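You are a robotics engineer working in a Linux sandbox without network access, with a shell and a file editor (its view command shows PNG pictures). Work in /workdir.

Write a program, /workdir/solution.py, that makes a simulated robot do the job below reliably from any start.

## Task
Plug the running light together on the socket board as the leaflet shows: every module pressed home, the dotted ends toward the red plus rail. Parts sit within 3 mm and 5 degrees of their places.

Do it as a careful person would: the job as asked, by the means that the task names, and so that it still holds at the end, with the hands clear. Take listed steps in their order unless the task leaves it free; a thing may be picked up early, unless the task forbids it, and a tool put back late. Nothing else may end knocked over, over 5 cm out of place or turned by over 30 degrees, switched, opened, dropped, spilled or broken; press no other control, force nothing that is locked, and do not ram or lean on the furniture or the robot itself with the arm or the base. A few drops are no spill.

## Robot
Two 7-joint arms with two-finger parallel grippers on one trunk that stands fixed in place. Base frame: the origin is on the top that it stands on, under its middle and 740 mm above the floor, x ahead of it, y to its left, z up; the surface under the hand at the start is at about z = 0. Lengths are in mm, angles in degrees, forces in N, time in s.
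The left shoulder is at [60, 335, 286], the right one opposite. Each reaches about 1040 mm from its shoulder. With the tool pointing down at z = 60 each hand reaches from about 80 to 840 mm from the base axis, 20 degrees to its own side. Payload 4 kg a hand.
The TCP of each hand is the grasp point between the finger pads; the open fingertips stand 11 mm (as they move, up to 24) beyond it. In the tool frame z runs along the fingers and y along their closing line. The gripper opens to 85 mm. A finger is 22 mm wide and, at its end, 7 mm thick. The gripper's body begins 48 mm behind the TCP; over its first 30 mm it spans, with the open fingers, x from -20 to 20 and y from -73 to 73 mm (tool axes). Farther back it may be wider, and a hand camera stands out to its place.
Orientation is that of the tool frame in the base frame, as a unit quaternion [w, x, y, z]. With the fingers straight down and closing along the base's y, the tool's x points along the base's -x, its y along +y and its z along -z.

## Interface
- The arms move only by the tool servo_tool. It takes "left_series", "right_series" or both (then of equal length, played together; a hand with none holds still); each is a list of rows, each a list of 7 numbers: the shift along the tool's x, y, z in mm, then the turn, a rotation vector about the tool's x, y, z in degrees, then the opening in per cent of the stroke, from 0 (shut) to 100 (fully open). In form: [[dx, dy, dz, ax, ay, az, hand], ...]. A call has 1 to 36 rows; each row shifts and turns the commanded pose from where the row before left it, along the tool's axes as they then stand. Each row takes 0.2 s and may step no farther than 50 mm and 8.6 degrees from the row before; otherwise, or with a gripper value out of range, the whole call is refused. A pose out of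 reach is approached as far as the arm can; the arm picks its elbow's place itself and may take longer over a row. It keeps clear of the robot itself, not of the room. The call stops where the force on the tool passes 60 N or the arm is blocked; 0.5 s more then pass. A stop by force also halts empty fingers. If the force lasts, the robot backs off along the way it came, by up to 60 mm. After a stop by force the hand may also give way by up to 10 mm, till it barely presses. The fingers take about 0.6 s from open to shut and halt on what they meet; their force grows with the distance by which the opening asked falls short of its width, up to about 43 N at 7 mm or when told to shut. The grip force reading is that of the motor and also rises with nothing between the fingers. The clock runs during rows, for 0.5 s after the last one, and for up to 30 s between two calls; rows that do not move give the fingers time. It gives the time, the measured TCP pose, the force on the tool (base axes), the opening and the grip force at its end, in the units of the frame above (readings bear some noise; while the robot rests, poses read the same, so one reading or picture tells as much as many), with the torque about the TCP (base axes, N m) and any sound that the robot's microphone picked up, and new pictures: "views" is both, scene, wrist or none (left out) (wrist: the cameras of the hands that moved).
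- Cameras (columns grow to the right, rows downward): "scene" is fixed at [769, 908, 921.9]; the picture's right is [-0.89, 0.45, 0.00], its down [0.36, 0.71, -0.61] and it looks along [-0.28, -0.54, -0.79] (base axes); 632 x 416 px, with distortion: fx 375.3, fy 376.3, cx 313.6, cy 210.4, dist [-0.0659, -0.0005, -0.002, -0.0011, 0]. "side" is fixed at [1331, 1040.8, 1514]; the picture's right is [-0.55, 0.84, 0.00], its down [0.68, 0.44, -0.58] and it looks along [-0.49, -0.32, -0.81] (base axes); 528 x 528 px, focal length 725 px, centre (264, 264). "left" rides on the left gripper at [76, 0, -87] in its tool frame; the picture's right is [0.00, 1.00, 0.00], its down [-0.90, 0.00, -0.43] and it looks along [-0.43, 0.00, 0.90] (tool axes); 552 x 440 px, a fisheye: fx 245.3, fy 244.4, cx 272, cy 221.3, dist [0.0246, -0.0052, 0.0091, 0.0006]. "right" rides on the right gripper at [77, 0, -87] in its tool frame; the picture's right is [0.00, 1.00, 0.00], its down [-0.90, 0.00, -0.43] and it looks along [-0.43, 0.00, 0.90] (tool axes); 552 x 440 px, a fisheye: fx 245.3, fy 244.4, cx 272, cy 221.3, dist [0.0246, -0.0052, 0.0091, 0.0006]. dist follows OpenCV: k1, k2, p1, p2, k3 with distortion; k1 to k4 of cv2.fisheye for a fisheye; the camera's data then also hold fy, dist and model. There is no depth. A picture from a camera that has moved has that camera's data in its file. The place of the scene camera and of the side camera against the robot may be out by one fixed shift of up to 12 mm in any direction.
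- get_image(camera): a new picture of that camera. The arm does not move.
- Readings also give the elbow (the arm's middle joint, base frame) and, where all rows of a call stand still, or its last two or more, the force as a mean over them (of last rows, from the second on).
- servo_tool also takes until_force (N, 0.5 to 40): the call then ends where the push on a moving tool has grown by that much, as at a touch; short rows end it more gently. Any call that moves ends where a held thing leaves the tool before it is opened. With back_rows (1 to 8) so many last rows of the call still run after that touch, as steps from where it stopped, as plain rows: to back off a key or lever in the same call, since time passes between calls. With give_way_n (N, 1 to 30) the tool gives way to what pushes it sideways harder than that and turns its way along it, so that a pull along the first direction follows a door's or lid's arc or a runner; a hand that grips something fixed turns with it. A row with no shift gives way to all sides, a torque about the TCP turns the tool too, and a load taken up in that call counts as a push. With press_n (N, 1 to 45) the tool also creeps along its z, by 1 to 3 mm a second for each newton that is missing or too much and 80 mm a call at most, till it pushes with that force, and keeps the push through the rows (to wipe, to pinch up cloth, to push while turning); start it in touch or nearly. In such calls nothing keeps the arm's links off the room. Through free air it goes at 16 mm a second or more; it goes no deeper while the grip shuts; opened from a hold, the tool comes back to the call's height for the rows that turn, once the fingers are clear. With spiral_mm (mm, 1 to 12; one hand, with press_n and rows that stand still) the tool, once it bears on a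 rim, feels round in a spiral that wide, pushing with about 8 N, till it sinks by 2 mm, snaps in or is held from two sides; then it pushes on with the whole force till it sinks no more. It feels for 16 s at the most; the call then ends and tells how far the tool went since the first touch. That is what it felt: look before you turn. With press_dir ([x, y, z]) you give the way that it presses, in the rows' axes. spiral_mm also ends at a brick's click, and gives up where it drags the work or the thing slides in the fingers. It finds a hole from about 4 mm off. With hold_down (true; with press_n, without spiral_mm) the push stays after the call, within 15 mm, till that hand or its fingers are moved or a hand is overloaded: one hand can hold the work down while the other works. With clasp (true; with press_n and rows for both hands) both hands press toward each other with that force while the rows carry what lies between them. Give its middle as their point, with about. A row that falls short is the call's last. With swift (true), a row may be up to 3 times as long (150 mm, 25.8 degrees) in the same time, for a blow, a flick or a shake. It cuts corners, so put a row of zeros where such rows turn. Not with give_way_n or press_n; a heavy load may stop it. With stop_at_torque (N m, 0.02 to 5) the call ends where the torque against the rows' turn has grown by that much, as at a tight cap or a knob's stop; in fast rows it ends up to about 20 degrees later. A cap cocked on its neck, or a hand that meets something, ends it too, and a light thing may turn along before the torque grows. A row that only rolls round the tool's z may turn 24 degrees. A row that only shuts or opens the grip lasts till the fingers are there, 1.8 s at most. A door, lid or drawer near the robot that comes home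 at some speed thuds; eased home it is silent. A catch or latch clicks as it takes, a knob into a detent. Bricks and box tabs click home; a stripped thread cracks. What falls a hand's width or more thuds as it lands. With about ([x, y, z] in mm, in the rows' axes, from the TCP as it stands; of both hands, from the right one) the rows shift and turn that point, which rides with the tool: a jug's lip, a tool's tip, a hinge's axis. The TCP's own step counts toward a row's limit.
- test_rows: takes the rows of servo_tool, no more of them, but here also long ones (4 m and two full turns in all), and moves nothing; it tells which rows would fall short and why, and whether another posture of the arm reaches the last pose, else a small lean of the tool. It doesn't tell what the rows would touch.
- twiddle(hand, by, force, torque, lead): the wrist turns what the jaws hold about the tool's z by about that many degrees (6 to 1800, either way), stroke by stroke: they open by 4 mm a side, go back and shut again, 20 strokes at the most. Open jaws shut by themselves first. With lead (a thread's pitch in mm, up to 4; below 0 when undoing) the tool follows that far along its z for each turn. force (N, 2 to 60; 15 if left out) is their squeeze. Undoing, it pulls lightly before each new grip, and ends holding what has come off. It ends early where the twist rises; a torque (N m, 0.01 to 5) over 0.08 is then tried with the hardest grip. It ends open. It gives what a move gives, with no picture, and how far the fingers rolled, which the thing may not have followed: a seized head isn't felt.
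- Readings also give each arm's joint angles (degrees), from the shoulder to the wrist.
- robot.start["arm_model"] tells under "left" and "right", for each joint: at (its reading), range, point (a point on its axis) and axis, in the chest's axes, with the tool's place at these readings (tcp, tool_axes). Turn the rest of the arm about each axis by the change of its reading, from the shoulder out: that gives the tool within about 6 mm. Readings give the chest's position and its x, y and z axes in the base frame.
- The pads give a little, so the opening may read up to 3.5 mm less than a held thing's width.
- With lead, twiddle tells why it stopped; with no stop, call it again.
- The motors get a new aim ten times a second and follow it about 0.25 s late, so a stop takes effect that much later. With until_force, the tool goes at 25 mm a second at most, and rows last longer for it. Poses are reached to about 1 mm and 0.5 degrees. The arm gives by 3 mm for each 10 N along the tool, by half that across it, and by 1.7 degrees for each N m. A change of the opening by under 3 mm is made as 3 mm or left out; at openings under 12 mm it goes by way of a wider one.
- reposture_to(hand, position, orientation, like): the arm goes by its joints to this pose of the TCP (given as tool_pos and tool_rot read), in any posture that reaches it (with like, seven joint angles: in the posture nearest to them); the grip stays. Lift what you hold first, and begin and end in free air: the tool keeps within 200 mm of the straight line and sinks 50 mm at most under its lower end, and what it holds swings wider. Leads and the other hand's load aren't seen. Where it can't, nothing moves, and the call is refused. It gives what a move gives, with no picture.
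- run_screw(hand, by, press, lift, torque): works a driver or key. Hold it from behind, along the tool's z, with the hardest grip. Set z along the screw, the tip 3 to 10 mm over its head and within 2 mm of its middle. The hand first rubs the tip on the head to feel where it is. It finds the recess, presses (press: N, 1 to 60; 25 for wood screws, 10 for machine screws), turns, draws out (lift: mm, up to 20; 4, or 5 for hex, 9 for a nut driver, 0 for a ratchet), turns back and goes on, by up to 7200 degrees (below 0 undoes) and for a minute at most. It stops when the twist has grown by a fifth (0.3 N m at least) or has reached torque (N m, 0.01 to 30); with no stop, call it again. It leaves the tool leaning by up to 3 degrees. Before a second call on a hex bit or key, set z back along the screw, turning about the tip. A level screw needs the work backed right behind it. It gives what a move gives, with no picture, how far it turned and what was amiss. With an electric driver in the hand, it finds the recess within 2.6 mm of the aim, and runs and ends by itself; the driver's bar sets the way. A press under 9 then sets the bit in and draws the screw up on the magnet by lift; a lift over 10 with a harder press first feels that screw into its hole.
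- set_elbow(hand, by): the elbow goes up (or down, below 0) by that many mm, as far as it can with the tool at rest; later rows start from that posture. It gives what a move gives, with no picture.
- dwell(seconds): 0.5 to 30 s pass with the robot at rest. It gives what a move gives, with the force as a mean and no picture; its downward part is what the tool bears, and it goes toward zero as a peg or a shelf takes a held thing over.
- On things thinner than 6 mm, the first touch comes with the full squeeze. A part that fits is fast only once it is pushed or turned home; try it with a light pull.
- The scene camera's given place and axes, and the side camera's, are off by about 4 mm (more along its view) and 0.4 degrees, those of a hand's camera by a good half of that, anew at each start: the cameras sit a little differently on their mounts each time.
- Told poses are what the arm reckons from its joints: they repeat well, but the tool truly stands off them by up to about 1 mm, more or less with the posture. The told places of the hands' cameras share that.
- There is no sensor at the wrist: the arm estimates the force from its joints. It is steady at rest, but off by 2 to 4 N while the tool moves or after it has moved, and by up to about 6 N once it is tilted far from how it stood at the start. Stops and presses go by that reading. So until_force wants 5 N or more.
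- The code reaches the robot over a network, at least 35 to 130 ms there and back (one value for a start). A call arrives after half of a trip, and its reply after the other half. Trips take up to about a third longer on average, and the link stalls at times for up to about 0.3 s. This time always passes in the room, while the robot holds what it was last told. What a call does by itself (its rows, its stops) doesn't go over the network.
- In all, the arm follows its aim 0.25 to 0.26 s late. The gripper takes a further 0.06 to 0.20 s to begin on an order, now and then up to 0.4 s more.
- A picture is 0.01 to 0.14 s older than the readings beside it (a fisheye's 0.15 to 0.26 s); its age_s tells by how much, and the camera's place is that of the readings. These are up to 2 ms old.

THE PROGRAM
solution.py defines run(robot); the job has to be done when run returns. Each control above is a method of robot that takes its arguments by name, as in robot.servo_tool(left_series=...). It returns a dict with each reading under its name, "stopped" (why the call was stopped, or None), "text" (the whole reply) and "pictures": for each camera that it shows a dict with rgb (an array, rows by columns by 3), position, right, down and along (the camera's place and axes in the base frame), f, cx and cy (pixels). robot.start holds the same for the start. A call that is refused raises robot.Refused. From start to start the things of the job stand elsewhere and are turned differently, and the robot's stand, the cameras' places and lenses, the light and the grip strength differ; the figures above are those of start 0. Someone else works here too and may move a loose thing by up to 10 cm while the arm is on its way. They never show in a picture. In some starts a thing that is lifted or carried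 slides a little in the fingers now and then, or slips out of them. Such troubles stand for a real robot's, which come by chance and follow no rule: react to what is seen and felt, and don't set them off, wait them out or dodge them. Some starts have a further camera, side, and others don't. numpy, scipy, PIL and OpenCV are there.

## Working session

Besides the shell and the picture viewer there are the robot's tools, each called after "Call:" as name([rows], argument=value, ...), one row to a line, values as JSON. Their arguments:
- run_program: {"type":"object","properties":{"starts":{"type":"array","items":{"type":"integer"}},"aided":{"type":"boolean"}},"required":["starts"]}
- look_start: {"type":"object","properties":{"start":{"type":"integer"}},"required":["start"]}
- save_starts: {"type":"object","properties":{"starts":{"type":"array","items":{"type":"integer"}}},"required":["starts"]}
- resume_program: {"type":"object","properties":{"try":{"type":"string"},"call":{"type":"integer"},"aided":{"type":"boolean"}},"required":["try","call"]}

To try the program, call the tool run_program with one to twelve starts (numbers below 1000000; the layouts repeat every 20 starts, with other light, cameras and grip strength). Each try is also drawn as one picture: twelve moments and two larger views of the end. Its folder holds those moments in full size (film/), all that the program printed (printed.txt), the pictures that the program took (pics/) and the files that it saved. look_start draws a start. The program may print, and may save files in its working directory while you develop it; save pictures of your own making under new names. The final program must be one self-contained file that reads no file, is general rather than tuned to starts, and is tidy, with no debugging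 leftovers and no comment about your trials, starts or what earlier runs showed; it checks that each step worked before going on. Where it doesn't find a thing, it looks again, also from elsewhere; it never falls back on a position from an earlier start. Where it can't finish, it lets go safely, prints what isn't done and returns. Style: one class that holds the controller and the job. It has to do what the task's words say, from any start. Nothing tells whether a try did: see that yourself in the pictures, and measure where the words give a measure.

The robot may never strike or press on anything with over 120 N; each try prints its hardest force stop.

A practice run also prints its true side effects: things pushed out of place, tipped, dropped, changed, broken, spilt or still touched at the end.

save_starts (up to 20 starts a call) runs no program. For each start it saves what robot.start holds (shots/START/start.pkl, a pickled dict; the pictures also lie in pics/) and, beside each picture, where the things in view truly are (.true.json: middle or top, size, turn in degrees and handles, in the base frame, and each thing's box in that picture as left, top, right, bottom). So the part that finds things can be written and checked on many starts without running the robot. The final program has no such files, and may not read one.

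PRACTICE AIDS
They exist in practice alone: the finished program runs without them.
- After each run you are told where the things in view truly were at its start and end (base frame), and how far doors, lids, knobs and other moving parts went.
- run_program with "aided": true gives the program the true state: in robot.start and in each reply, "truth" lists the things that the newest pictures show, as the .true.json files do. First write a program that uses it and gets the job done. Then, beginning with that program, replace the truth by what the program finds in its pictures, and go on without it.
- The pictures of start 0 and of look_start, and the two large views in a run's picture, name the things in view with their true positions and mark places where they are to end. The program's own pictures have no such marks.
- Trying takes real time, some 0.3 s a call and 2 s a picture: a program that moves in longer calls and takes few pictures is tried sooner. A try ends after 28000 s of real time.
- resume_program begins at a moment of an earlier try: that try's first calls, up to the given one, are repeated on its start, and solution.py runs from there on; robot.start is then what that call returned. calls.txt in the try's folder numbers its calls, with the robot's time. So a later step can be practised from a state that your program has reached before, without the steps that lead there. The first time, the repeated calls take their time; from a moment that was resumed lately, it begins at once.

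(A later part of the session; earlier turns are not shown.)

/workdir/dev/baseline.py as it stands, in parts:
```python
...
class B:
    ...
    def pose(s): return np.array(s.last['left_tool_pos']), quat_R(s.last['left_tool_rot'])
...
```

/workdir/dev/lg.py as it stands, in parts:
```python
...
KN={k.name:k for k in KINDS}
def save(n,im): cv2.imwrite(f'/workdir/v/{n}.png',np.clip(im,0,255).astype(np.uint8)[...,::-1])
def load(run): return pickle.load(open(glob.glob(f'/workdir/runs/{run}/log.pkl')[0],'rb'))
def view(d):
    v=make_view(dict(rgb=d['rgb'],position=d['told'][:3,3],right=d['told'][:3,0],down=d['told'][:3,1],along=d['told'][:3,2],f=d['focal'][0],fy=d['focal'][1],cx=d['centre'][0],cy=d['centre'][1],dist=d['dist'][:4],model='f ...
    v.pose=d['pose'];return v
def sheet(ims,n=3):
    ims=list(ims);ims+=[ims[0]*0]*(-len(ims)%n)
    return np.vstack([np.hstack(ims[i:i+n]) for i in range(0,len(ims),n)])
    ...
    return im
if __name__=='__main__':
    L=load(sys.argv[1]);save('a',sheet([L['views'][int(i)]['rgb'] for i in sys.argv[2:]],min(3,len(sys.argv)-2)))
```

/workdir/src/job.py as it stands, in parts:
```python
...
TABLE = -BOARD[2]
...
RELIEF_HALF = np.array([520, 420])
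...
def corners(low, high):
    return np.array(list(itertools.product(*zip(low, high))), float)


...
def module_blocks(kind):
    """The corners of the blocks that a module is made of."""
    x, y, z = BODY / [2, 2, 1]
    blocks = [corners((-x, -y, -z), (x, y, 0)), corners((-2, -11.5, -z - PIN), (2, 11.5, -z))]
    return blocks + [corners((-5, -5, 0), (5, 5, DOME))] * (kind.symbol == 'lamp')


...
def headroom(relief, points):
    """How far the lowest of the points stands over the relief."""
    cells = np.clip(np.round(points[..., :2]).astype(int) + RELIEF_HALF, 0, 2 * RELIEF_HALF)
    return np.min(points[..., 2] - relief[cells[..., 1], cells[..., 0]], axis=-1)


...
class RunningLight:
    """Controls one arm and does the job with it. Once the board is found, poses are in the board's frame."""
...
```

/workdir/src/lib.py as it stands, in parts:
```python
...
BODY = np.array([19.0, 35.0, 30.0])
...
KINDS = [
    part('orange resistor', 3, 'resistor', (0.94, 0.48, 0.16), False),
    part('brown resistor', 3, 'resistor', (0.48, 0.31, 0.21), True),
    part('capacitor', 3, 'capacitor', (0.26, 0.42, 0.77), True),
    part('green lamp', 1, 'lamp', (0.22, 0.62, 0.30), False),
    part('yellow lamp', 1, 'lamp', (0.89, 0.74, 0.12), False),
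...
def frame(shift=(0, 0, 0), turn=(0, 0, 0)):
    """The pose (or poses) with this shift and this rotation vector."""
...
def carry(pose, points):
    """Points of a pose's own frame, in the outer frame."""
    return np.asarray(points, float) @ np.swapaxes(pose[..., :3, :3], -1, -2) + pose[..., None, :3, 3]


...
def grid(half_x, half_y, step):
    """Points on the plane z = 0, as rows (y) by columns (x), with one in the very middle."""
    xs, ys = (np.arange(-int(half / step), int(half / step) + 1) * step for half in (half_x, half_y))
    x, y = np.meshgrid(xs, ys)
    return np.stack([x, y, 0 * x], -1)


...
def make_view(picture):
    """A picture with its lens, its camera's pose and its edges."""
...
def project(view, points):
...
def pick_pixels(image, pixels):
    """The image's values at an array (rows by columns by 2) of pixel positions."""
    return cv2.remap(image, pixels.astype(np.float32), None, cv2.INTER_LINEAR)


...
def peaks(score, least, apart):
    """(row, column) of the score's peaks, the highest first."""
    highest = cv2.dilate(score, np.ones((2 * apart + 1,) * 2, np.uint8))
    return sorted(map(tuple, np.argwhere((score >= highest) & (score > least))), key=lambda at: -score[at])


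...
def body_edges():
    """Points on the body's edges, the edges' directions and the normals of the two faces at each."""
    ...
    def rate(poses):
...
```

View /workdir/v/a.png

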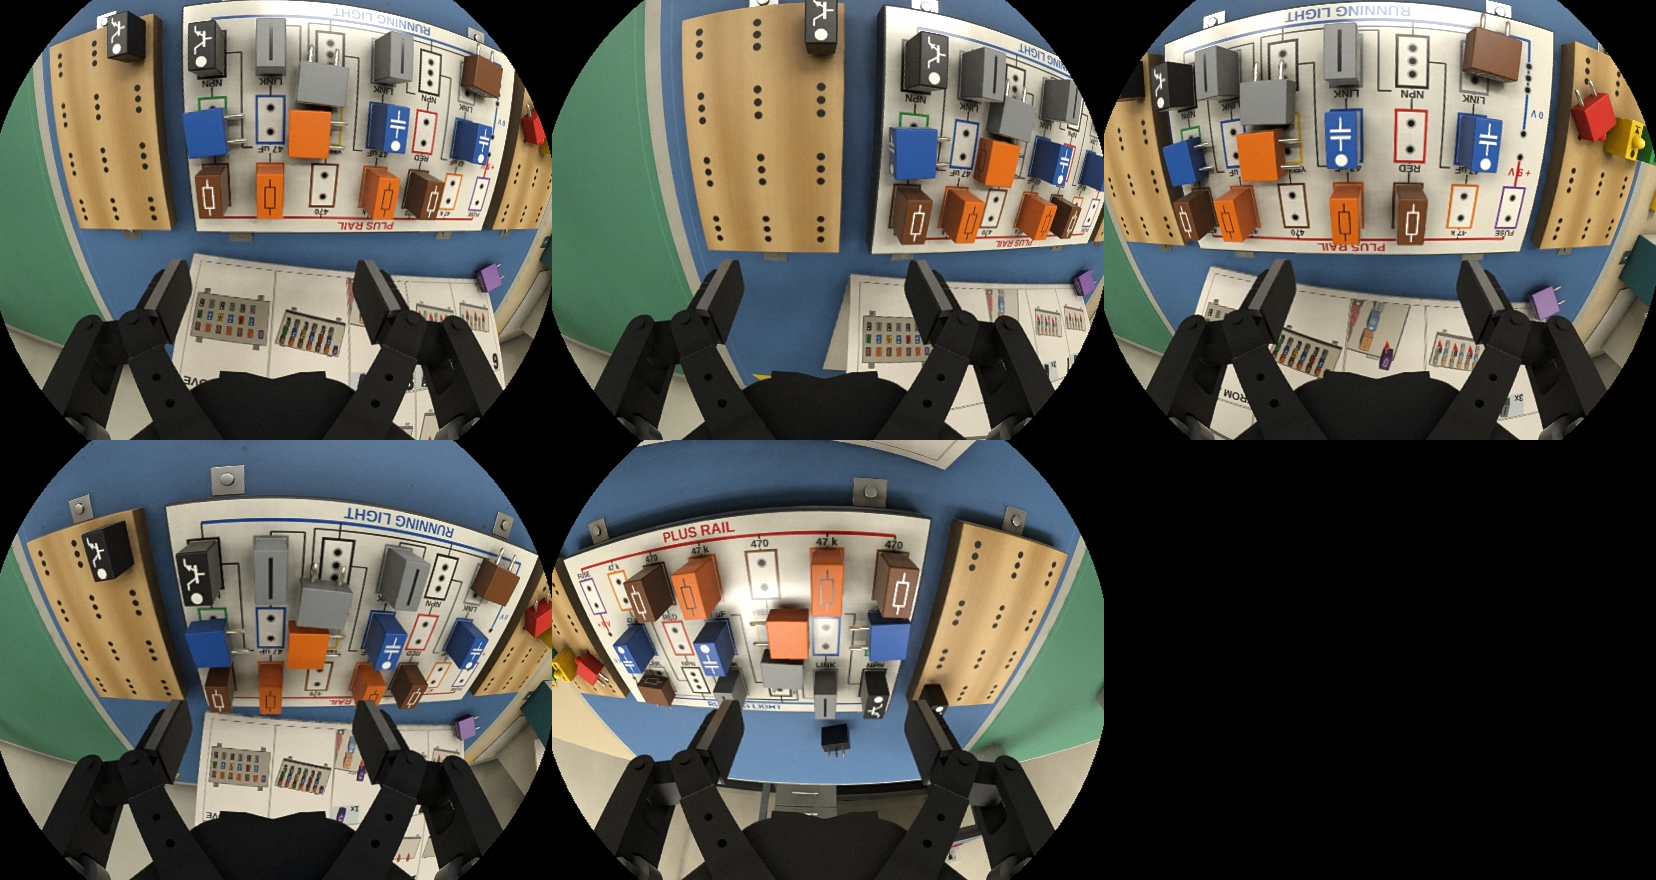

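```bash
cd /workdir/dev; cat > c1.py <<'E'
from lg import *
# colours of module faces and backgrounds, as fractions of white
data={k.name:[] for k in KINDS}; bg={'board':[],'mat':[],'wood':[]}
for s in (0,3,5,7,8,11):
    L=load(f'009_start{s}'); w=L['white']
    for c in L['cases'][:4]:
        for i in c['views']:
            v=view(L['views'][i]); eye=v.pose[:3,3]
            tool=L['views'][i]['tool']
            def ok(P):
                px=project(v,P); return (px[:,1]>5)&(px[:,1]<245)&(norm(px-v.centre,axis=1)<250)
            for n,p in c['modules']:
                for ax in range(3):
                    for sg in (-1,1):
                        nrm=p[:3,ax]*sg
                        loc=np.zeros(3); loc[ax]=sg*BODY[ax]/2; loc[2]-=15
                        if ax==2: loc+= [7.5,14,0]
                        else: loc[2]+=8
                        P=carry(p,[loc])
                        if (eye-P[0])@nrm/norm(eye-P[0])>0.35 and ok(P)[0] and norm(eye-P[0])<280:
                            data[n].append([ax==2,*(pick_pixels(v.rgb,project(v,P)[None])[0,0]/w)])
            for name,P in (('board',np.array([[x,y,0] for x in range(-120,121,30) for y in (-76,76)],float)),('mat',np.array([[x,y,-25] for x in range(-300,301,40) for y in (-140,-170)],float)),('wood',np.array([[x,y,-5] for x in (-270,-225,225,270) for y in (-95,95)],float))):
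                m=ok(P)
                if m.any(): bg[name]+=list(pick_pixels(v.rgb,project(v,P[m])[None])[0]/w)
    print(s,w)
def show(n,a):
    t=np.log(a+0.06); lv=t.mean(1); ch=t-lv[:,None]
    q=lambda x:np.percentile(x,[10,50,90]).round(2)
    print(f'{n:20s}',len(a),'level',q(a.mean(1)),'r-g',q(t[:,0]-t[:,1]),'b-g',q(t[:,2]-t[:,1]))
for n,a in data.items():
    a=np.array(a)
    if len(a)==0: continue
    show(n+' top',a[a[:,0]==1,1:]); show(n+' side',a[a[:,0]==0,1:])
for n,a in bg.items(): show(n,np.array(a))
E
python3 c1.py
```

```text
0 [214.44 191.81 159.  ]
3 [231.  214.5 187.9]
5 [208.43 200.34 179.  ]
7 [254.   252.19 221.84]
8 [214.78 203.75 175.15]
11 [198.7  192.14 169.12]
orange resistor top  124 level [0.5  0.57 0.69] r-g [0.46 0.59 0.64] b-g [-1.07 -0.82 -0.36]
orange resistor side 117 level [0.26 0.34 0.44] r-g [0.55 0.64 0.73] b-g [-1.   -0.63 -0.44]
brown resistor top   139 level [0.29 0.34 0.48] r-g [0.22 0.39 0.45] b-g [-0.42 -0.33 -0.12]
brown resistor side  151 level [0.15 0.19 0.3 ] r-g [0.27 0.36 0.45] b-g [-0.43 -0.26 -0.18]
capacitor top        168 level [0.41 0.48 0.61] r-g [-0.57 -0.41 -0.23] b-g [0.44 0.57 0.64]
capacitor side       155 level [0.19 0.29 0.39] r-g [-0.36 -0.24 -0.06] b-g [0.28 0.49 0.57]
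green lamp top       51 level [0.37 0.44 0.51] r-g [-0.86 -0.75 -0.62] b-g [-0.64 -0.56 -0.46]
green lamp side      57 level [0.15 0.2  0.24] r-g [-0.64 -0.54 -0.39] b-g [-0.75 -0.69 -0.51]
yellow lamp top      46 level [0.48 0.69 0.82] r-g [0.14 0.16 0.32] b-g [-1.52 -1.21 -0.58]
yellow lamp side     46 level [0.29 0.41 0.45] r-g [0.23 0.26 0.67] b-g [-1.8  -1.52 -0.51]
red lamp top         10 level [0.46 0.54 0.58] r-g [0.74 0.95 1.18] b-g [-0.13 -0.05  0.02]
red lamp side        15 level [0.18 0.29 0.32] r-g [0.83 1.03 1.16] b-g [-0.44 -0.27 -0.18]
link top             120 level [0.58 0.67 0.76] r-g [-0.03 -0.02  0.03] b-g [0.04 0.06 0.07]
link side            107 level [0.22 0.34 0.46] r-g [-0.02  0.    0.11] b-g [-0.06  0.01  0.05]
transistor top       115 level [0.16 0.21 0.37] r-g [-0.02  0.02  0.11] b-g [-0.19  0.01  0.06]
transistor side      116 level [0.09 0.13 0.19] r-g [-0.    0.04  0.2 ] b-g [-0.28 -0.06  0.01]
fuse top             29 level [0.36 0.44 0.52] r-g [0.35 0.43 0.51] b-g [0.53 0.67 0.73]
fuse side            23 level [0.22 0.25 0.29] r-g [0.4  0.44 0.49] b-g [0.55 0.65 0.74]
board                1221 level [0.4  0.88 1.06] r-g [-0.01  0.    0.29] b-g [-0.19 -0.    0.03]
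mat                  338 level [0.53 0.59 0.67] r-g [-0.29 -0.26 -0.18] b-g [0.3  0.31 0.33]
wood                 263 level [0.46 0.61 0.73] r-g [0.15 0.19 0.28] b-g [-0.4  -0.34  0.05]
```

```bash
cd /workdir/dev; cat > f1.py <<'E'
from lg import *
import time

def unlikeness(tones, colour, shade_cost, glare_cost):
    best = np.inf
    for light, glare in itertools.product(1.2 * 0.86 ** np.arange(9), (0, 0.08, 0.16, 0.25)):
        gap = tones - np.log(light * colour + glare + 0.06).astype(np.float32)
        level = gap.mean(-1, keepdims=True)
        best = np.minimum(best, np.sum((gap - 0.5 * level) ** 2, -1) + shade_cost * np.log(light) ** 2 + glare_cost * glare ** 2)
    return best

def colour_match(rgb, white, colour, grounds):
    tones = np.log(cv2.GaussianBlur(rgb, (0, 0), 0.7) / white + 0.06).astype(np.float32)
    other = np.min([unlikeness(tones, g, 0.05, 0.3) for g in grounds], 0)
    return np.tanh((np.minimum(other, 0.03) - unlikeness(tones, colour, 0.005, 0.25)) / 0.012).astype(np.float32)

if __name__=='__main__':
    L=load('009_start5'); c=L['cases'][-1]; w=L['white']
    G=[np.ones(3),np.array([.42,.57,.79]),np.array([.77,.63,.43])]
    rgb=L['views'][L['cases'][-2]['views'][4]]['rgb'].astype(np.float32)[20:330]
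    ims=[rgb]
    t=time.time()
    for n in ('capacitor','link','brown resistor','transistor','orange resistor'):
        ims.append(np.repeat(colour_match(rgb,w,KN[n].colour,G)[...,None]*127+127,3,2))
    print(time.time()-t)
    save('a',sheet(ims,3))
E
python3 f1.py
```

```text
4.88991117477417
```

View /workdir/v/a.png

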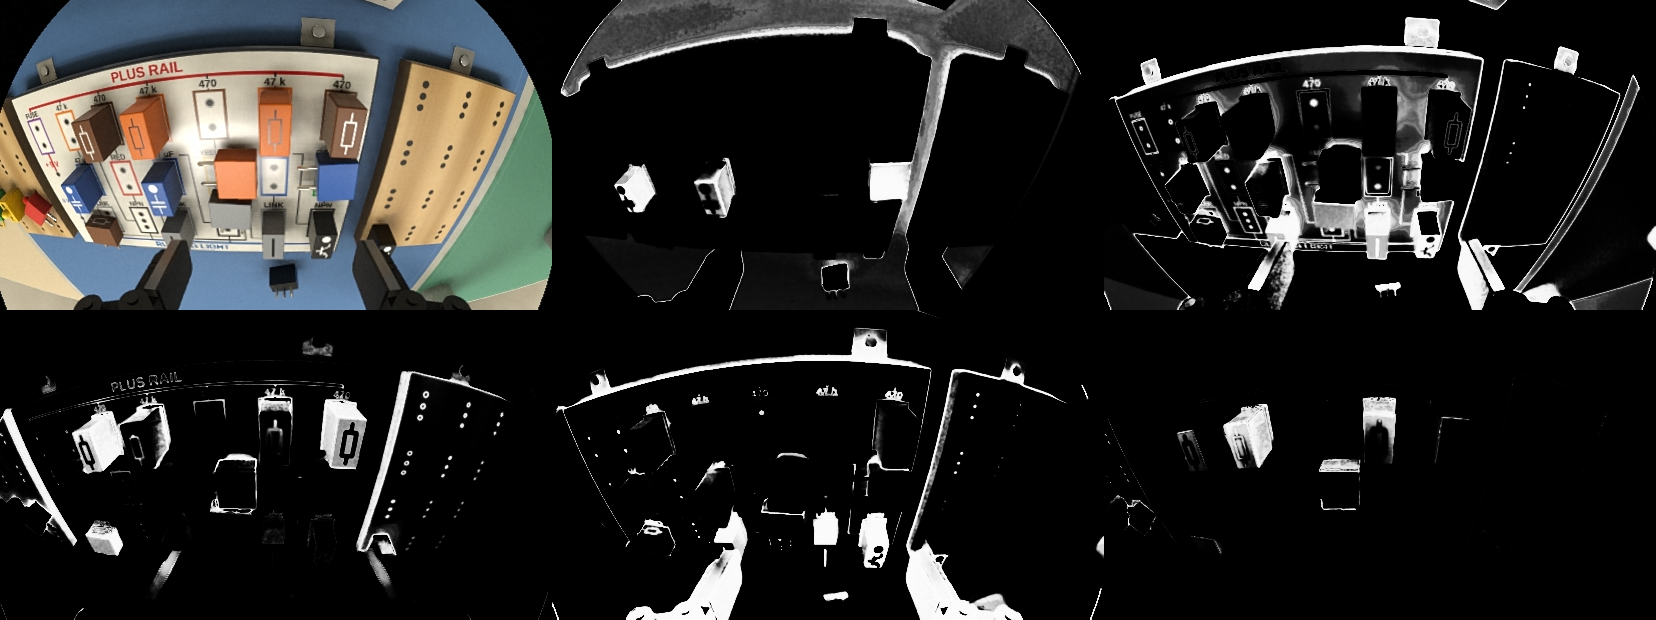

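```bash
cd /workdir/dev; cat > f2.py <<'E'
from lg import *
import time

def unlikeness(tones, colour, shade_cost):
    """How far each tone is from the nearest that this colour takes in shade or glare."""
    light, glare = np.meshgrid(1.2 * 0.88 ** np.arange(10), (0, 0.02, 0.05, 0.1, 0.16, 0.24))
    light, glare = light.reshape(-1, 1), glare.reshape(-1, 1)
    shades = np.log(((light * colour) ** 2.2 + glare) ** (1 / 2.2) + 0.12)
    cost = shade_cost * np.log(light[:, 0]) ** 2 + 0.08 * glare[:, 0]
    best = np.inf
    for shade, c in zip(shades, cost):
        gap = tones - shade
        best = np.minimum(best, np.sum((gap - 0.4 * gap.mean(-1, keepdims=True)) ** 2, -1) + c)
    return best

def colour_table(white, colour, grounds):
    tones = np.log((np.indices((43, 43, 43)).transpose(1, 2, 3, 0) * 6 + 2.5) / white + 0.12)
    other = np.min([unlikeness(tones, g, 0.04) for g in grounds], 0)
    return np.tanh((np.minimum(other, 0.05) - unlikeness(tones, colour, 0.004)) / 0.015).astype(np.float32)

def colour_match(rgb, table):
    return table[tuple((cv2.GaussianBlur(rgb, (0, 0), 0.7) // 6).astype(int).transpose(2, 0, 1))]

if __name__=='__main__':
    L=load('009_start5'); c=L['cases'][-1]; w=L['white']
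    G=[np.ones(3),np.array([.42,.57,.79]),np.array([.77,.63,.43])]
    rgb=L['views'][L['cases'][-2]['views'][4]]['rgb'].astype(np.float32)[20:330]
    ims=[rgb]
    t=time.time()
    for n in ('capacitor','link','brown resistor','transistor','orange resistor'):
        ims.append(np.repeat(colour_match(rgb,colour_table(w,KN[n].colour,G))[...,None]*127+127,3,2))
    print(time.time()-t)
    save('a',sheet(ims,3))
E
python3 f2.py
```

```text
0.4306671619415283
```

View /workdir/v/a.png

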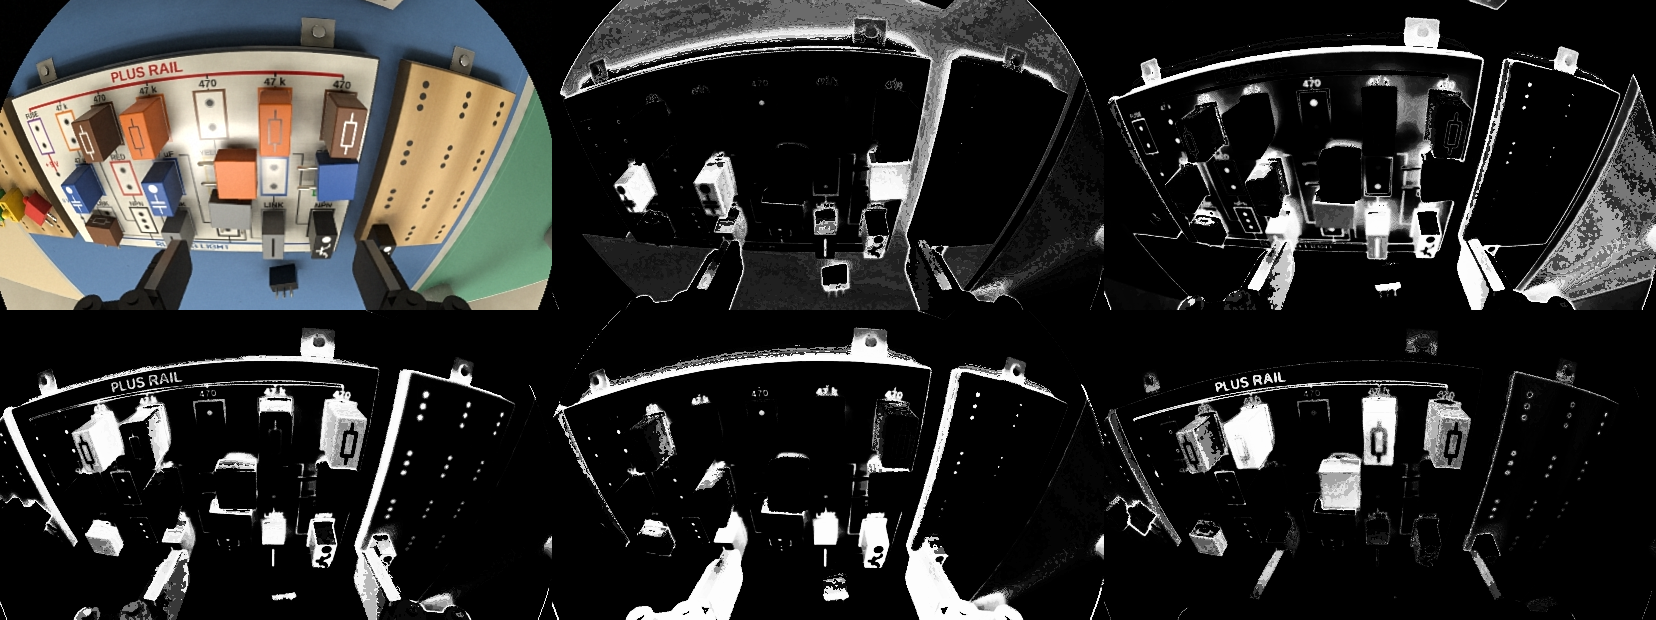

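```bash
cd /workdir/dev; cat > f3.py <<'E'
from lg import *
import time
MIDDLE = frame((0, 0, -BODY[2] / 2))

def unit(v): return v / (norm(v, axis=-1, keepdims=True) + 1e-9)

def ground_under(relief, points):
    cells = np.clip(np.round(points[..., :2]).astype(int) + RELIEF_HALF, 0, 2 * RELIEF_HALF)
    return relief[cells[..., 1], cells[..., 0]]

def unlikeness(tones, colour, shade_cost, sheens):
    best = np.inf
    for light, (sheen, cost) in itertools.product(1.2 * 0.88 ** np.arange(10), sheens):
        gap = tones - np.log(((light * colour) ** 2.2 + sheen) ** (1 / 2.2) + 0.12)
        best = np.minimum(best, np.sum((gap - 0.4 * gap.mean(-1, keepdims=True)) ** 2, -1) + shade_cost * np.log(light) ** 2 + cost)
    return best

def colour_table(white, colour, grounds):
    tones = np.log((np.indices((64, 64, 64)).transpose(1, 2, 3, 0) * 4 + 1.5) / white + 0.12).astype(np.float32)
    glares = [(g, 0.1 * g) for g in (0, 0.02, 0.05, 0.1, 0.16, 0.24)]
    other = np.min([unlikeness(tones, g, 0.03, glares[:3]) for g in grounds], 0)
    own = unlikeness(tones, colour, 0.004, glares + [(s * g ** 2.2, 0.004) for g in grounds[1:] for s in (0.03, 0.07)])
    return np.tanh((np.minimum(other, 0.045) - own) / 0.015).astype(np.float32)

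def in_sight(view, points, relief):
    eye = view.pose[:3, 3]
    sight = unit(eye - points)
    pixels = project(view, points)
    seen = np.all((pixels > 2) & (pixels < np.array(view.rgb.shape[1::-1]) - 3), -1) & (sight @ view.pose[:3, 2] < -0.45)
    start, way = carry(inv(view.tool), [eye])[0], -sight @ view.tool[:3, :3]
    _, y, z = np.moveaxis(start + way * (start[0] / np.maximum(-way[..., :1], 1e-3)), -1, 0)
    seen &= (z > 26) | ((np.abs(y) < 33) & (z > -38))
    for far in range(16, 110, 4):
        passing = points + far * sight
        seen &= passing[..., 2] > ground_under(relief, passing)
    return seen

def colour_match(view, table, blocks):
    match = table[tuple((cv2.GaussianBlur(view.rgb, (0, 0), 0.7) // 4).astype(int).transpose(2, 0, 1))]
    match = cv2.morphologyEx(cv2.morphologyEx(match, cv2.MORPH_OPEN, np.ones((3, 3))), cv2.MORPH_CLOSE, np.ones((5, 5)))
    limit = np.ones_like(match)
    for block in blocks:
        cv2.fillConvexPoly(limit, cv2.convexHull(np.round(project(view, block)).astype(np.int32)), 0)
    return np.minimum(match, cv2.erode(limit, np.ones((3, 3))))

def close_up(view, spot, relief):
    eye = view.pose[:3, 3]
    along = unit(spot - eye)
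    right = unit(np.cross(view.pose[:3, 1], along))
    down = np.cross(along, right)
    flat = grid(48, 48, norm(spot - eye) / view.focal[0])
    points = spot + flat @ [right, down, along]
    pixels = project(view, points)
    near = make_view(dict(rgb=pick_pixels(view.rgb, pixels), position=eye, right=right, down=down, along=along,
                          f=view.focal[0], cx=len(flat) // 2, cy=len(flat) // 2))
    near.seen = in_sight(view, points, relief)
    near.edges *= near.seen[..., None]
    near.match = np.where(near.seen, pick_pixels(view.match, pixels), 0).astype(np.float32)
    return near

@functools.lru_cache(None)
def body_faces():
    samples = []
    for axis, side in itertools.product(range(3), (-1, 1)):
        for shares in itertools.product(np.linspace(-0.4, 0.4, 5), repeat=2):
            samples.append([np.insert(shares, axis, side / 2) * BODY + MIDDLE[:3, 3], np.eye(3)[axis] * side * BODY.prod() / BODY[axis] / 25000])
    return np.swapaxes(samples, 0, 1)

def coverage(views, poses):
    points, areas = body_faces()
    points, areas = carry(poses, points), areas @ np.swapaxes(poses[:, :3, :3], 1, 2)
    total = 0
    for view in views:
        shown = np.maximum(np.sum(areas * unit(view.pose[:3, 3] - points), -1), 0)
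        total = total + np.sum(shown * pick_pixels(view.soft, project(view, points) + 0), 1)
    return total / len(views)

def outline_fit(views, poses):
    points, along, first, second = body_edges()
    turn = np.swapaxes(poses[:, :3, :3], 1, 2)
    points, along, first, second = carry(poses, points), along @ turn, first @ turn, second @ turn
    total = weight = 0
    for view in views:
        sight = view.pose[:3, 3] - points
        front = np.sum(first * sight, -1) > 0, np.sum(second * sight, -1) > 0
        pixels = project(view, points)
        tangent = unit(project(view, points + along) - pixels)
        slope = pick_pixels(view.edges, pixels)
        across = norm(slope[..., :3] * tangent[..., 1:] - slope[..., 3:] * tangent[..., :1], axis=-1)
        shown = (front[0] ^ front[1]) + 0.5 * (front[0] & front[1])
        total = total + np.sum(across * shown, 1)
        weight = weight + np.sum(shown * (0.3 + 0.7 * pick_pixels(view.seen.astype(np.float32), pixels)), 1)
    return total / weight

def climb(rate, guess, spread, rounds, tries):
    random = np.random.default_rng(0)
    spread = np.asarray(spread, float)
    mean, cover, best = np.zeros(6), np.eye(6), np.zeros(6)
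    for _ in range(rounds):
        steps = np.vstack([best, mean, random.multivariate_normal(mean, cover, tries)])
        poses = guess @ MIDDLE @ frame(steps[:, :3] * spread[:3], steps[:, 3:] * spread[3:]) @ inv(MIDDLE)
        score = rate(poses)
        order = np.argsort(0.002 * np.sum(steps ** 2, 1) - score)
        elite = steps[order[:tries // 8]]
        cover = 0.2 * cover + 0.8 * (elite - mean).T @ (elite - mean) / len(elite)
        mean, best = elite.mean(0), elite[0]
    return score[order[0]], poses[order[0]]

def likely_spots(views, around, relief, count):
    flat = grid(240, 240, 5) + around * [1, 1, 0]
    points = flat[None] + np.arange(TABLE + 10, 60, 5)[:, None, None, None] * [0, 0, 1]
    over = [points[..., 2] - ground_under(cv2.dilate(relief, np.ones((n, n), np.uint8)), points) for n in (11, 45)]
    free = (over[0] > 6) & (over[1] < 33)
    total, count_seen = np.zeros(free.sum()), np.zeros(free.sum())
    for view in views:
        seen = in_sight(view, points[free], relief)
        pixels = np.clip(np.round(project(view, points[free])).astype(int), 0, np.array(view.match.shape[::-1]) - 1)
        total += seen * cv2.GaussianBlur(view.match, (0, 0), 8)[pixels[:, 1], pixels[:, 0]]
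        count_seen += seen
    score = np.full(free.shape, -1, np.float32)
    score[free] = np.where(count_seen > 1, total / (count_seen + 1), -1)
    return [(score.max(0)[at], points[score.argmax(0)[at]][at]) for at in peaks(score.max(0), -0.1, 3)[:count]]

ATTITUDES = np.concatenate([frame(turn=[(0, 0, yaw) for yaw in range(0, 180, 10)]) @ frame(turn=t) for t in ((0, 0, 0), (90, 0, 0), (0, 90, 0))] + [frame(turn=Rotation.random(400, random_state=0).as_rotvec(degrees=True))])

def fit_loose(views, spot, relief):
    near = [close_up(view, spot, relief) for view in views]
    near = [v for v in near if v.seen.mean() > 0.15]
    if len(near) < 2: return -1, frame(spot), near
    for v in near: v.soft = cv2.GaussianBlur(v.match, (0, 0), 2)
    box = corners(-BODY / 2 + 1, BODY / 2 - 1) + MIDDLE[:3, 3]
    def sunk(poses): return np.minimum(headroom(relief, carry(poses, body_faces()[0])) + 1, 0)
    rough = lambda poses: coverage(near, poses) + 0.01 * sunk(poses)
    fine = lambda poses: 0.5 * coverage(near, poses) + outline_fit(near, poses) + 0.02 * sunk(poses)
    _, pose = climb(rough, frame(spot) @ inv(MIDDLE), (5, 5, 5, 30, 30, 30), 5, 100)
    poses = frame((pose @ MIDDLE)[:3, 3]) @ ATTITUDES @ inv(MIDDLE)
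    score = rough(poses)
    starts = [poses[k] for k in np.argsort(-score)[:3]] + [poses[18 * k + score[18 * k:18 * k + 18].argmax()] for k in range(3)]
    fits = sorted((climb(fine, s, (2.5, 2.5, 2.5, 6, 6, 6), 6, 64) for s in starts), key=lambda f: -f[0])
    best = fits[0][1]
    starts = [best, fits[1][1]] + [best @ MIDDLE @ frame(turn=t) @ inv(MIDDLE) for t in ((90, 0, 0), (0, 90, 0))]
    score, pose = max((climb(fine, s, (1.5, 1.5, 1.5, 4, 4, 4), 9, 80) for s in starts), key=lambda f: f[0])
    return score, pose, near

def case_data(run, k):
    L = load(run); c = L['cases'][k]
    views = []
    for i in c['views']:
        v = view(L['views'][i]); v.tool = L['views'][i]['tool']; views.append(v)
    job = RunningLight(SimpleNamespace(start={})); job.racks = L['racks']
    job.modules = [SimpleNamespace(kind=KN[n], pose=p) for n, p in c['modules']]
    import lib
    old = lib.leaflet_height; lib.leaflet_height = lambda y: TABLE + 0 * y
    relief = job.relief(); lib.leaflet_height = old
    return L, c, views, job, cv2.erode(relief.astype(np.float32), np.ones((3, 3), np.uint8))

def draw_box(v, pose):
    im = cv2.resize(np.clip(v.rgb * (0.6 + 0.4 * v.seen[..., None]), 0, 255).astype(np.uint8), (200, 200), interpolation=cv2.INTER_CUBIC); z = 200 / len(v.rgb)
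    pts, al, f, s = body_edges(); eye = carry(inv(pose), v.pose[None, :3, 3])[0]
    m = (np.sum(f * (eye - pts), 1) > 0) | (np.sum(s * (eye - pts), 1) > 0)
    for p in project(v, carry(pose, pts[m])): cv2.circle(im, tuple(np.round((p + .5) * z - .5).astype(int)), 0, (0, 255, 0), -1)
    return im

G = [np.ones(3), np.array([.42, .57, .79]), np.array([.77, .63, .43])]
def work(a):
    run, k = a; t = time.time()
    L, c, views, job, relief = case_data(run, k); kind = KN[c['kind']]
    table = colour_table(L['white'], kind.colour, G)
    blocks = [carry(m.pose, b) for m in job.modules for b in module_blocks(m.kind)[::2]]
    for v in views: v.match = colour_match(v, table, blocks)
    spots = likely_spots(views, c['at'], relief, 4); t1 = time.time()
    fits = [fit_loose(views, s, relief) for _, s in spots]
    if not fits: print(run, k, kind.name, 'NONE'); return np.zeros((200, 1000, 3)), None
    j = int(np.argmax([f[0] for f in fits])); score, pose, near = fits[j]
    print(run, k, kind.name[:6], 'spots', np.array([s for s, _ in spots]), 'fits', np.array([f[0] for f in fits]), 'mid', (pose @ MIDDLE)[:3, 3].round(), 'up', pose[2, :3], 'edge %.2f' % outline_fit(near, pose[None])[0], '%.0f %.0f' % (t1 - t, time.time() - t1), flush=True)
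    row = np.hstack([draw_box(v, pose) for v in near] + [np.zeros((200, 200, 3), np.uint8)] * (5 - len(near))).copy()
    cv2.putText(row, f'{run[9:]}/{k} {kind.name} {score:.2f}', (2, 12), 0, 0.45, (255, 255, 0), 1)
    return row, pose
if __name__ == '__main__':
    import multiprocessing as mp; cv2.setNumThreads(1)
    jobs = [(f'009_start{s}', k) for s in sys.argv[1:] for k in range(len(load(f'009_start{s}')['cases']))]
    res = mp.Pool(2).map(work, jobs, 1)
    save('a', sheet([r[0] for r in res], 2))
E
OMP_NUM_THREADS=1 OPENBLAS_NUM_THREADS=1 python3 f3.py 0 3
```

```text
009_start0 1 capaci spots [0.51 0.12 0.07 0.03] fits [0.74 0.15 0.25 0.15] mid [-11. 165. -15.] up [-1.    0.   -0.01] edge 0.47 1 4
009_start0 0 link spots [0.5  0.18 0.16 0.05] fits [0.91 0.4  0.29 0.08] mid [79. -2.  9.] up [-1.   -0.01  0.03] edge 0.57 1 5
009_start0 2 yellow spots [0.79 0.38] fits [1.1  0.67] mid [-217.  -27.    6.] up [-1.    0.02 -0.  ] edge 0.63 1 2
009_start0 3 brown  spots [ 0.56  0.14 -0.03 -0.05] fits [0.77 0.35 0.21 0.33] mid [-239.   42.   11.] up [ 0.01 -0.    1.  ] edge 0.54 1 4
009_start0 4 orange spots [ 0.74  0.16 -0.08] fits [0.96 0.71 0.22] mid [133.   1.  17.] up [-0.    1.    0.01] edge 0.60 1 4
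009_start0 5 red la spots [ 0.66 -0.05] fits [1.06 0.17] mid [-46. -11.  10.] up [-1.   -0.02 -0.  ] edge 0.63 1 3
009_start0 6 fuse spots [ 0.77  0.24 -0.04] fits [1.12 0.31 0.28] mid [-213.   80.    6.] up [-1.    0.03  0.02] edge 0.62 1 3
009_start3 0 red la spots [0.48] fits [0.77] mid [-224.  -17.   18.] up [-0.05 -0.52 -0.85] edge 0.61 1 1
009_start0 7 transi spots [ 0.47  0.18  0.01 -0.01] fits [0.7  0.3  0.26 0.2 ] mid [  -0. -130.   -9.] up [-0.01 -0.01  1.  ] edge 0.56 1 5
009_start3 1 capaci spots [0.58 0.21 0.18 0.17] fits [0.95 0.32 0.28 0.32] mid [-111.   71.    9.] up [-1.    0.01 -0.  ] edge 0.59 1 4
009_start3 2 transi spots [0.61 0.51 0.1  0.08] fits [0.81 0.53 0.37 0.28] mid [-275.   18.   13.] up [0.01 1.   0.  ] edge 0.61 1 5
009_start3 3 orange spots [ 0.67 -0.01 -0.09] fits [0.97 0.29 0.09] mid [182.  62.   5.] up [-0.98 -0.14  0.13] edge 0.58 1 3
009_start3 4 fuse spots [0.65 0.25] fits [0.86 0.37] mid [-176.  143.   -7.] up [ 0.    1.   -0.01] edge 0.52 1 2
009_start3 5 link spots [ 0.55  0.01  0.   -0.01] fits [0.9  0.08 0.46 0.18] mid [134. -37.   9.] up [-1.   -0.    0.04] edge 0.53 1 4
```

View /workdir/v/a.png

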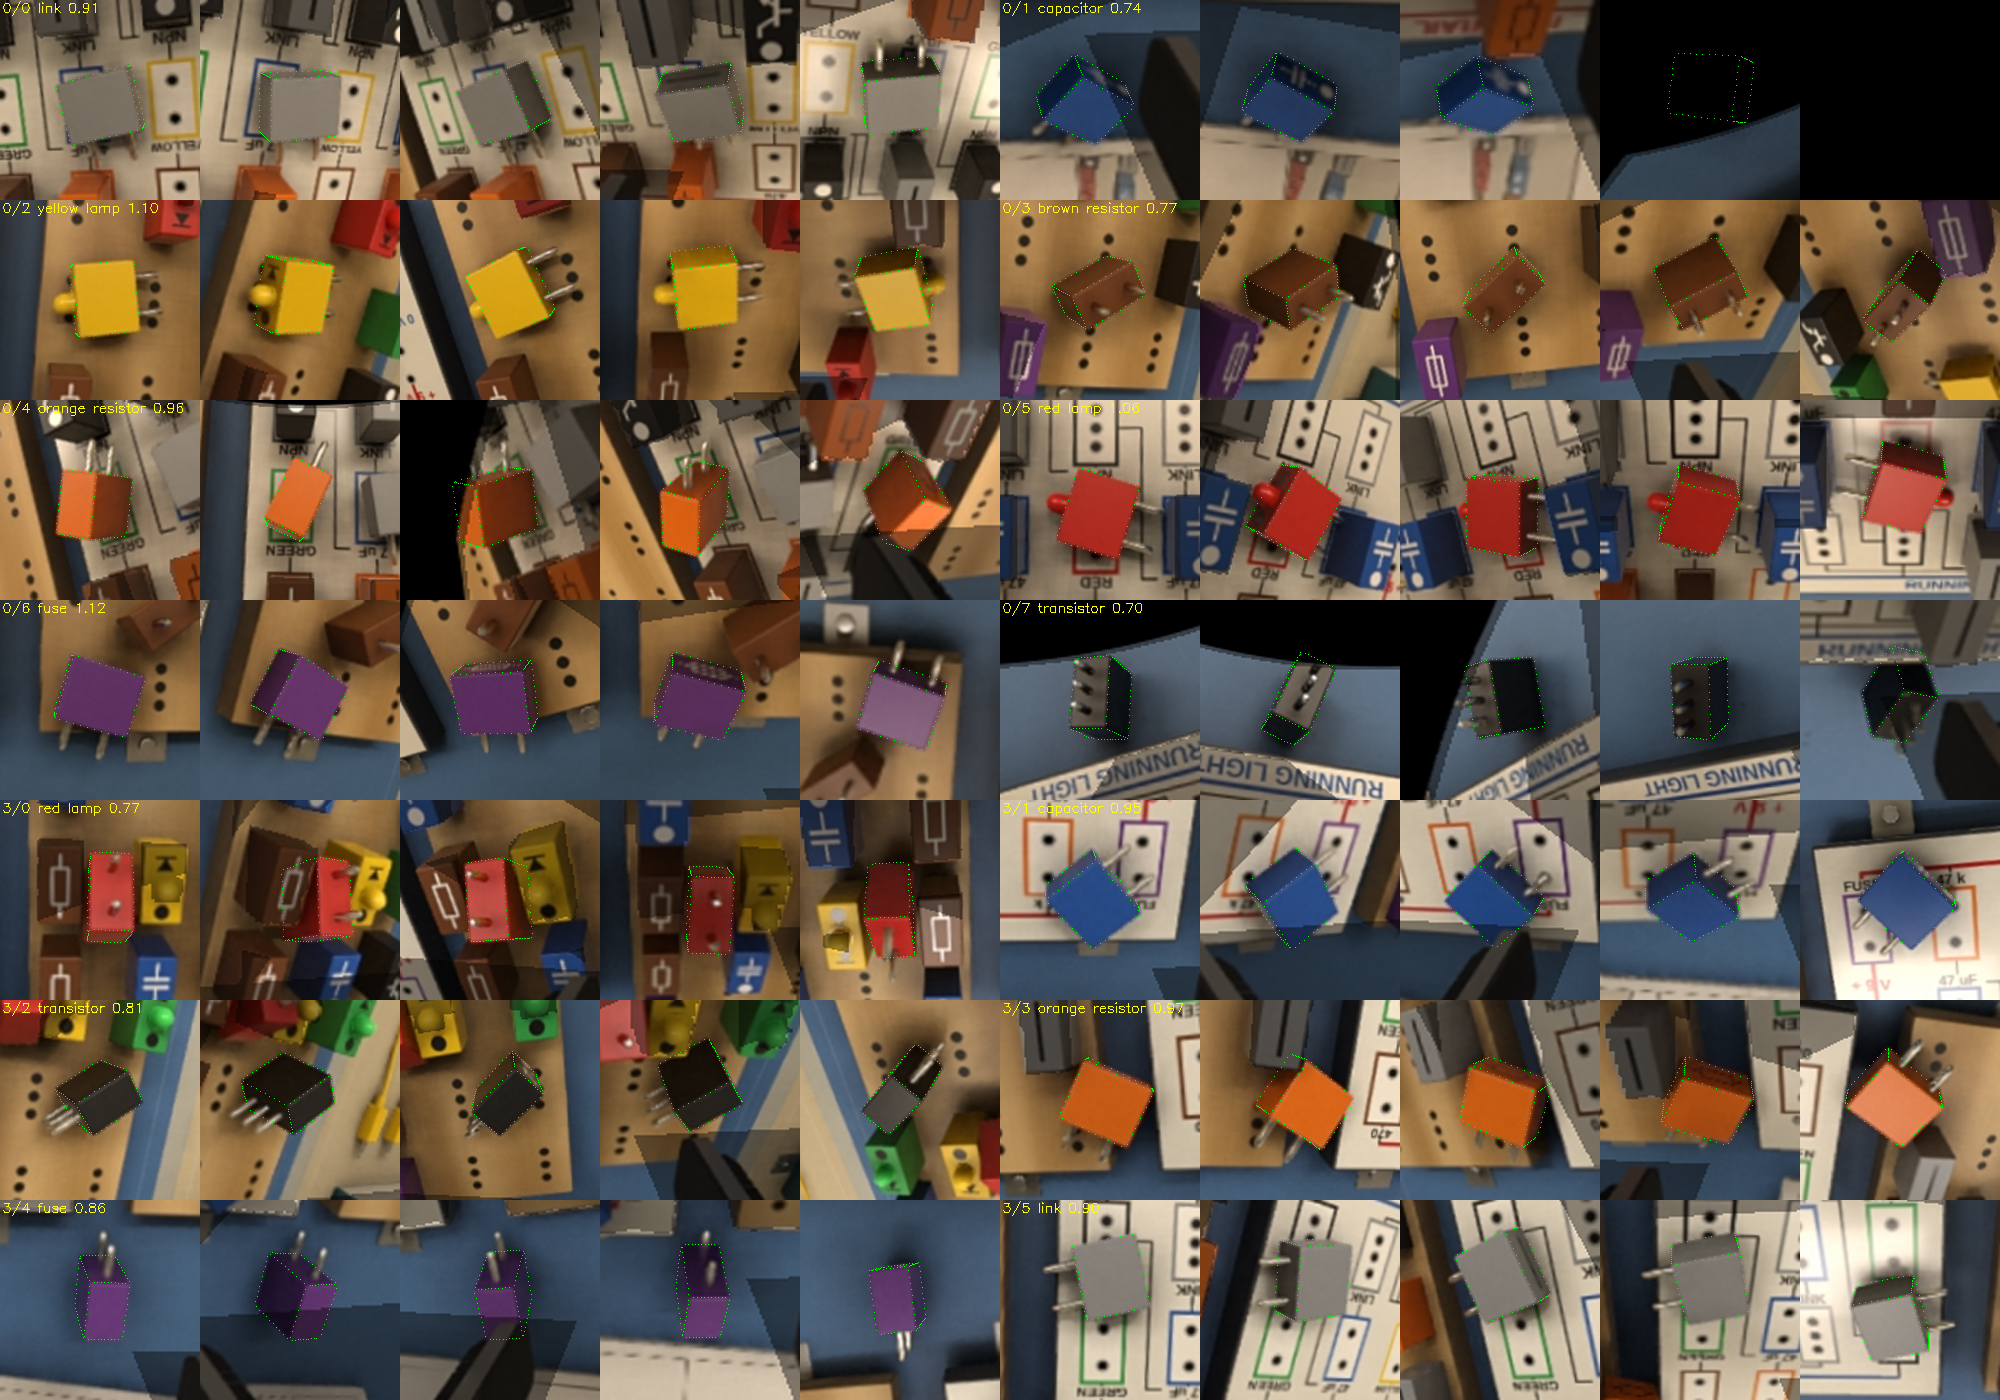

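```bash
cd /workdir/dev; cp ../v/a.png ../v/c.png; sed -i "s/save('a', sheet(\[r\[0\] for r in res\], 2))/save('b', sheet([r[0] for r in res], 2))/" f3.py; OMP_NUM_THREADS=1 OPENBLAS_NUM_THREADS=1 python3 f3.py 5 7
```

```text
009_start5 0 transi spots [0.35 0.3  0.12 0.1 ] fits [0.35 0.87 0.48 0.24] mid [202. -76.  11.] up [ 0.04  0.   -1.  ] edge 0.58 1 4
009_start5 1 brown  spots [0.36 0.13 0.11 0.09] fits [0.59 0.28 0.36 0.31] mid [-98. -62.  10.] up [1.   0.01 0.02] edge 0.44 1 4
009_start5 3 fuse spots [0.53 0.1 ] fits [0.74 0.3 ] mid [-229.  182.   -7.] up [-0.75 -0.66  0.03] edge 0.48 1 2
009_start5 4 red la spots [0.76] fits [1.08] mid [-207.  -37.    6.] up [-1.   -0.01  0.02] edge 0.62 1 1
009_start5 2 link spots [0.38 0.33 0.14 0.05] fits [0.73 0.24 0.18 0.22] mid [ 54. -27.  10.] up [-1.   -0.01  0.01] edge 0.51 1 5
009_start5 5 orange spots [0.65 0.19] fits [1.03 0.42] mid [63. 10. 10.] up [-1.    0.02 -0.01] edge 0.62 1 2
009_start5 7 green  spots [0.05] fits [0.73] mid [-297.  140.   -8.] up [-0.01  1.    0.03] edge 0.52 1 1
009_start5 6 capaci spots [ 0.59  0.05 -0.04] fits [0.91 0.27 0.26] mid [137.   8.  10.] up [-1.    0.01 -0.02] edge 0.57 1 3
009_start7 1 yellow spots [0.75] fits [1.09] mid [ 59. -14.   9.] up [-1.    0.01 -0.  ] edge 0.61 1 1
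009_start7 0 brown  spots [0.7  0.21 0.12 0.09] fits [0.97 0.23 0.18 0.23] mid [-169.  -22.    4.] up [ 0.67  0.74 -0.01] edge 0.60 1 5
009_start7 2 red la spots [0.59 0.55] fits [0.85 0.75] mid [-214.  -32.   13.] up [ 0.  1. -0.] edge 0.59 1 3
009_start7 3 capaci spots [0.36 0.22 0.12 0.09] fits [0.43 0.4  0.3  0.31] mid [ -5. 150.  -4.] up [-0.48 -0.62  0.62] edge 0.30 1 5
009_start7 4 orange spots [0.74 0.13 0.06 0.04] fits [1.12 0.13 0.09 0.28] mid [148. -28.  10.] up [-1.    0.01 -0.  ] edge 0.66 1 5
009_start7 5 transi spots [0.73 0.52 0.42 0.36] fits [1.07 0.52 0.49 0.48] mid [-66. -36.  10.] up [-1.    0.02 -0.01] edge 0.58 1 5
009_start7 6 fuse spots [ 0.68  0.37  0.16 -0.07] fits [0.83 0.39 0.33 0.22] mid [-110.  -29.   12.] up [-0.99 -0.03 -0.1 ] edge 0.53 1 4
009_start7 7 link spots [ 0.58  0.46  0.05 -0.  ] fits [0.93 0.5  0.27 0.34] mid [ 5. 42. 10.] up [-1.    0.02  0.03] edge 0.61 1 4
```

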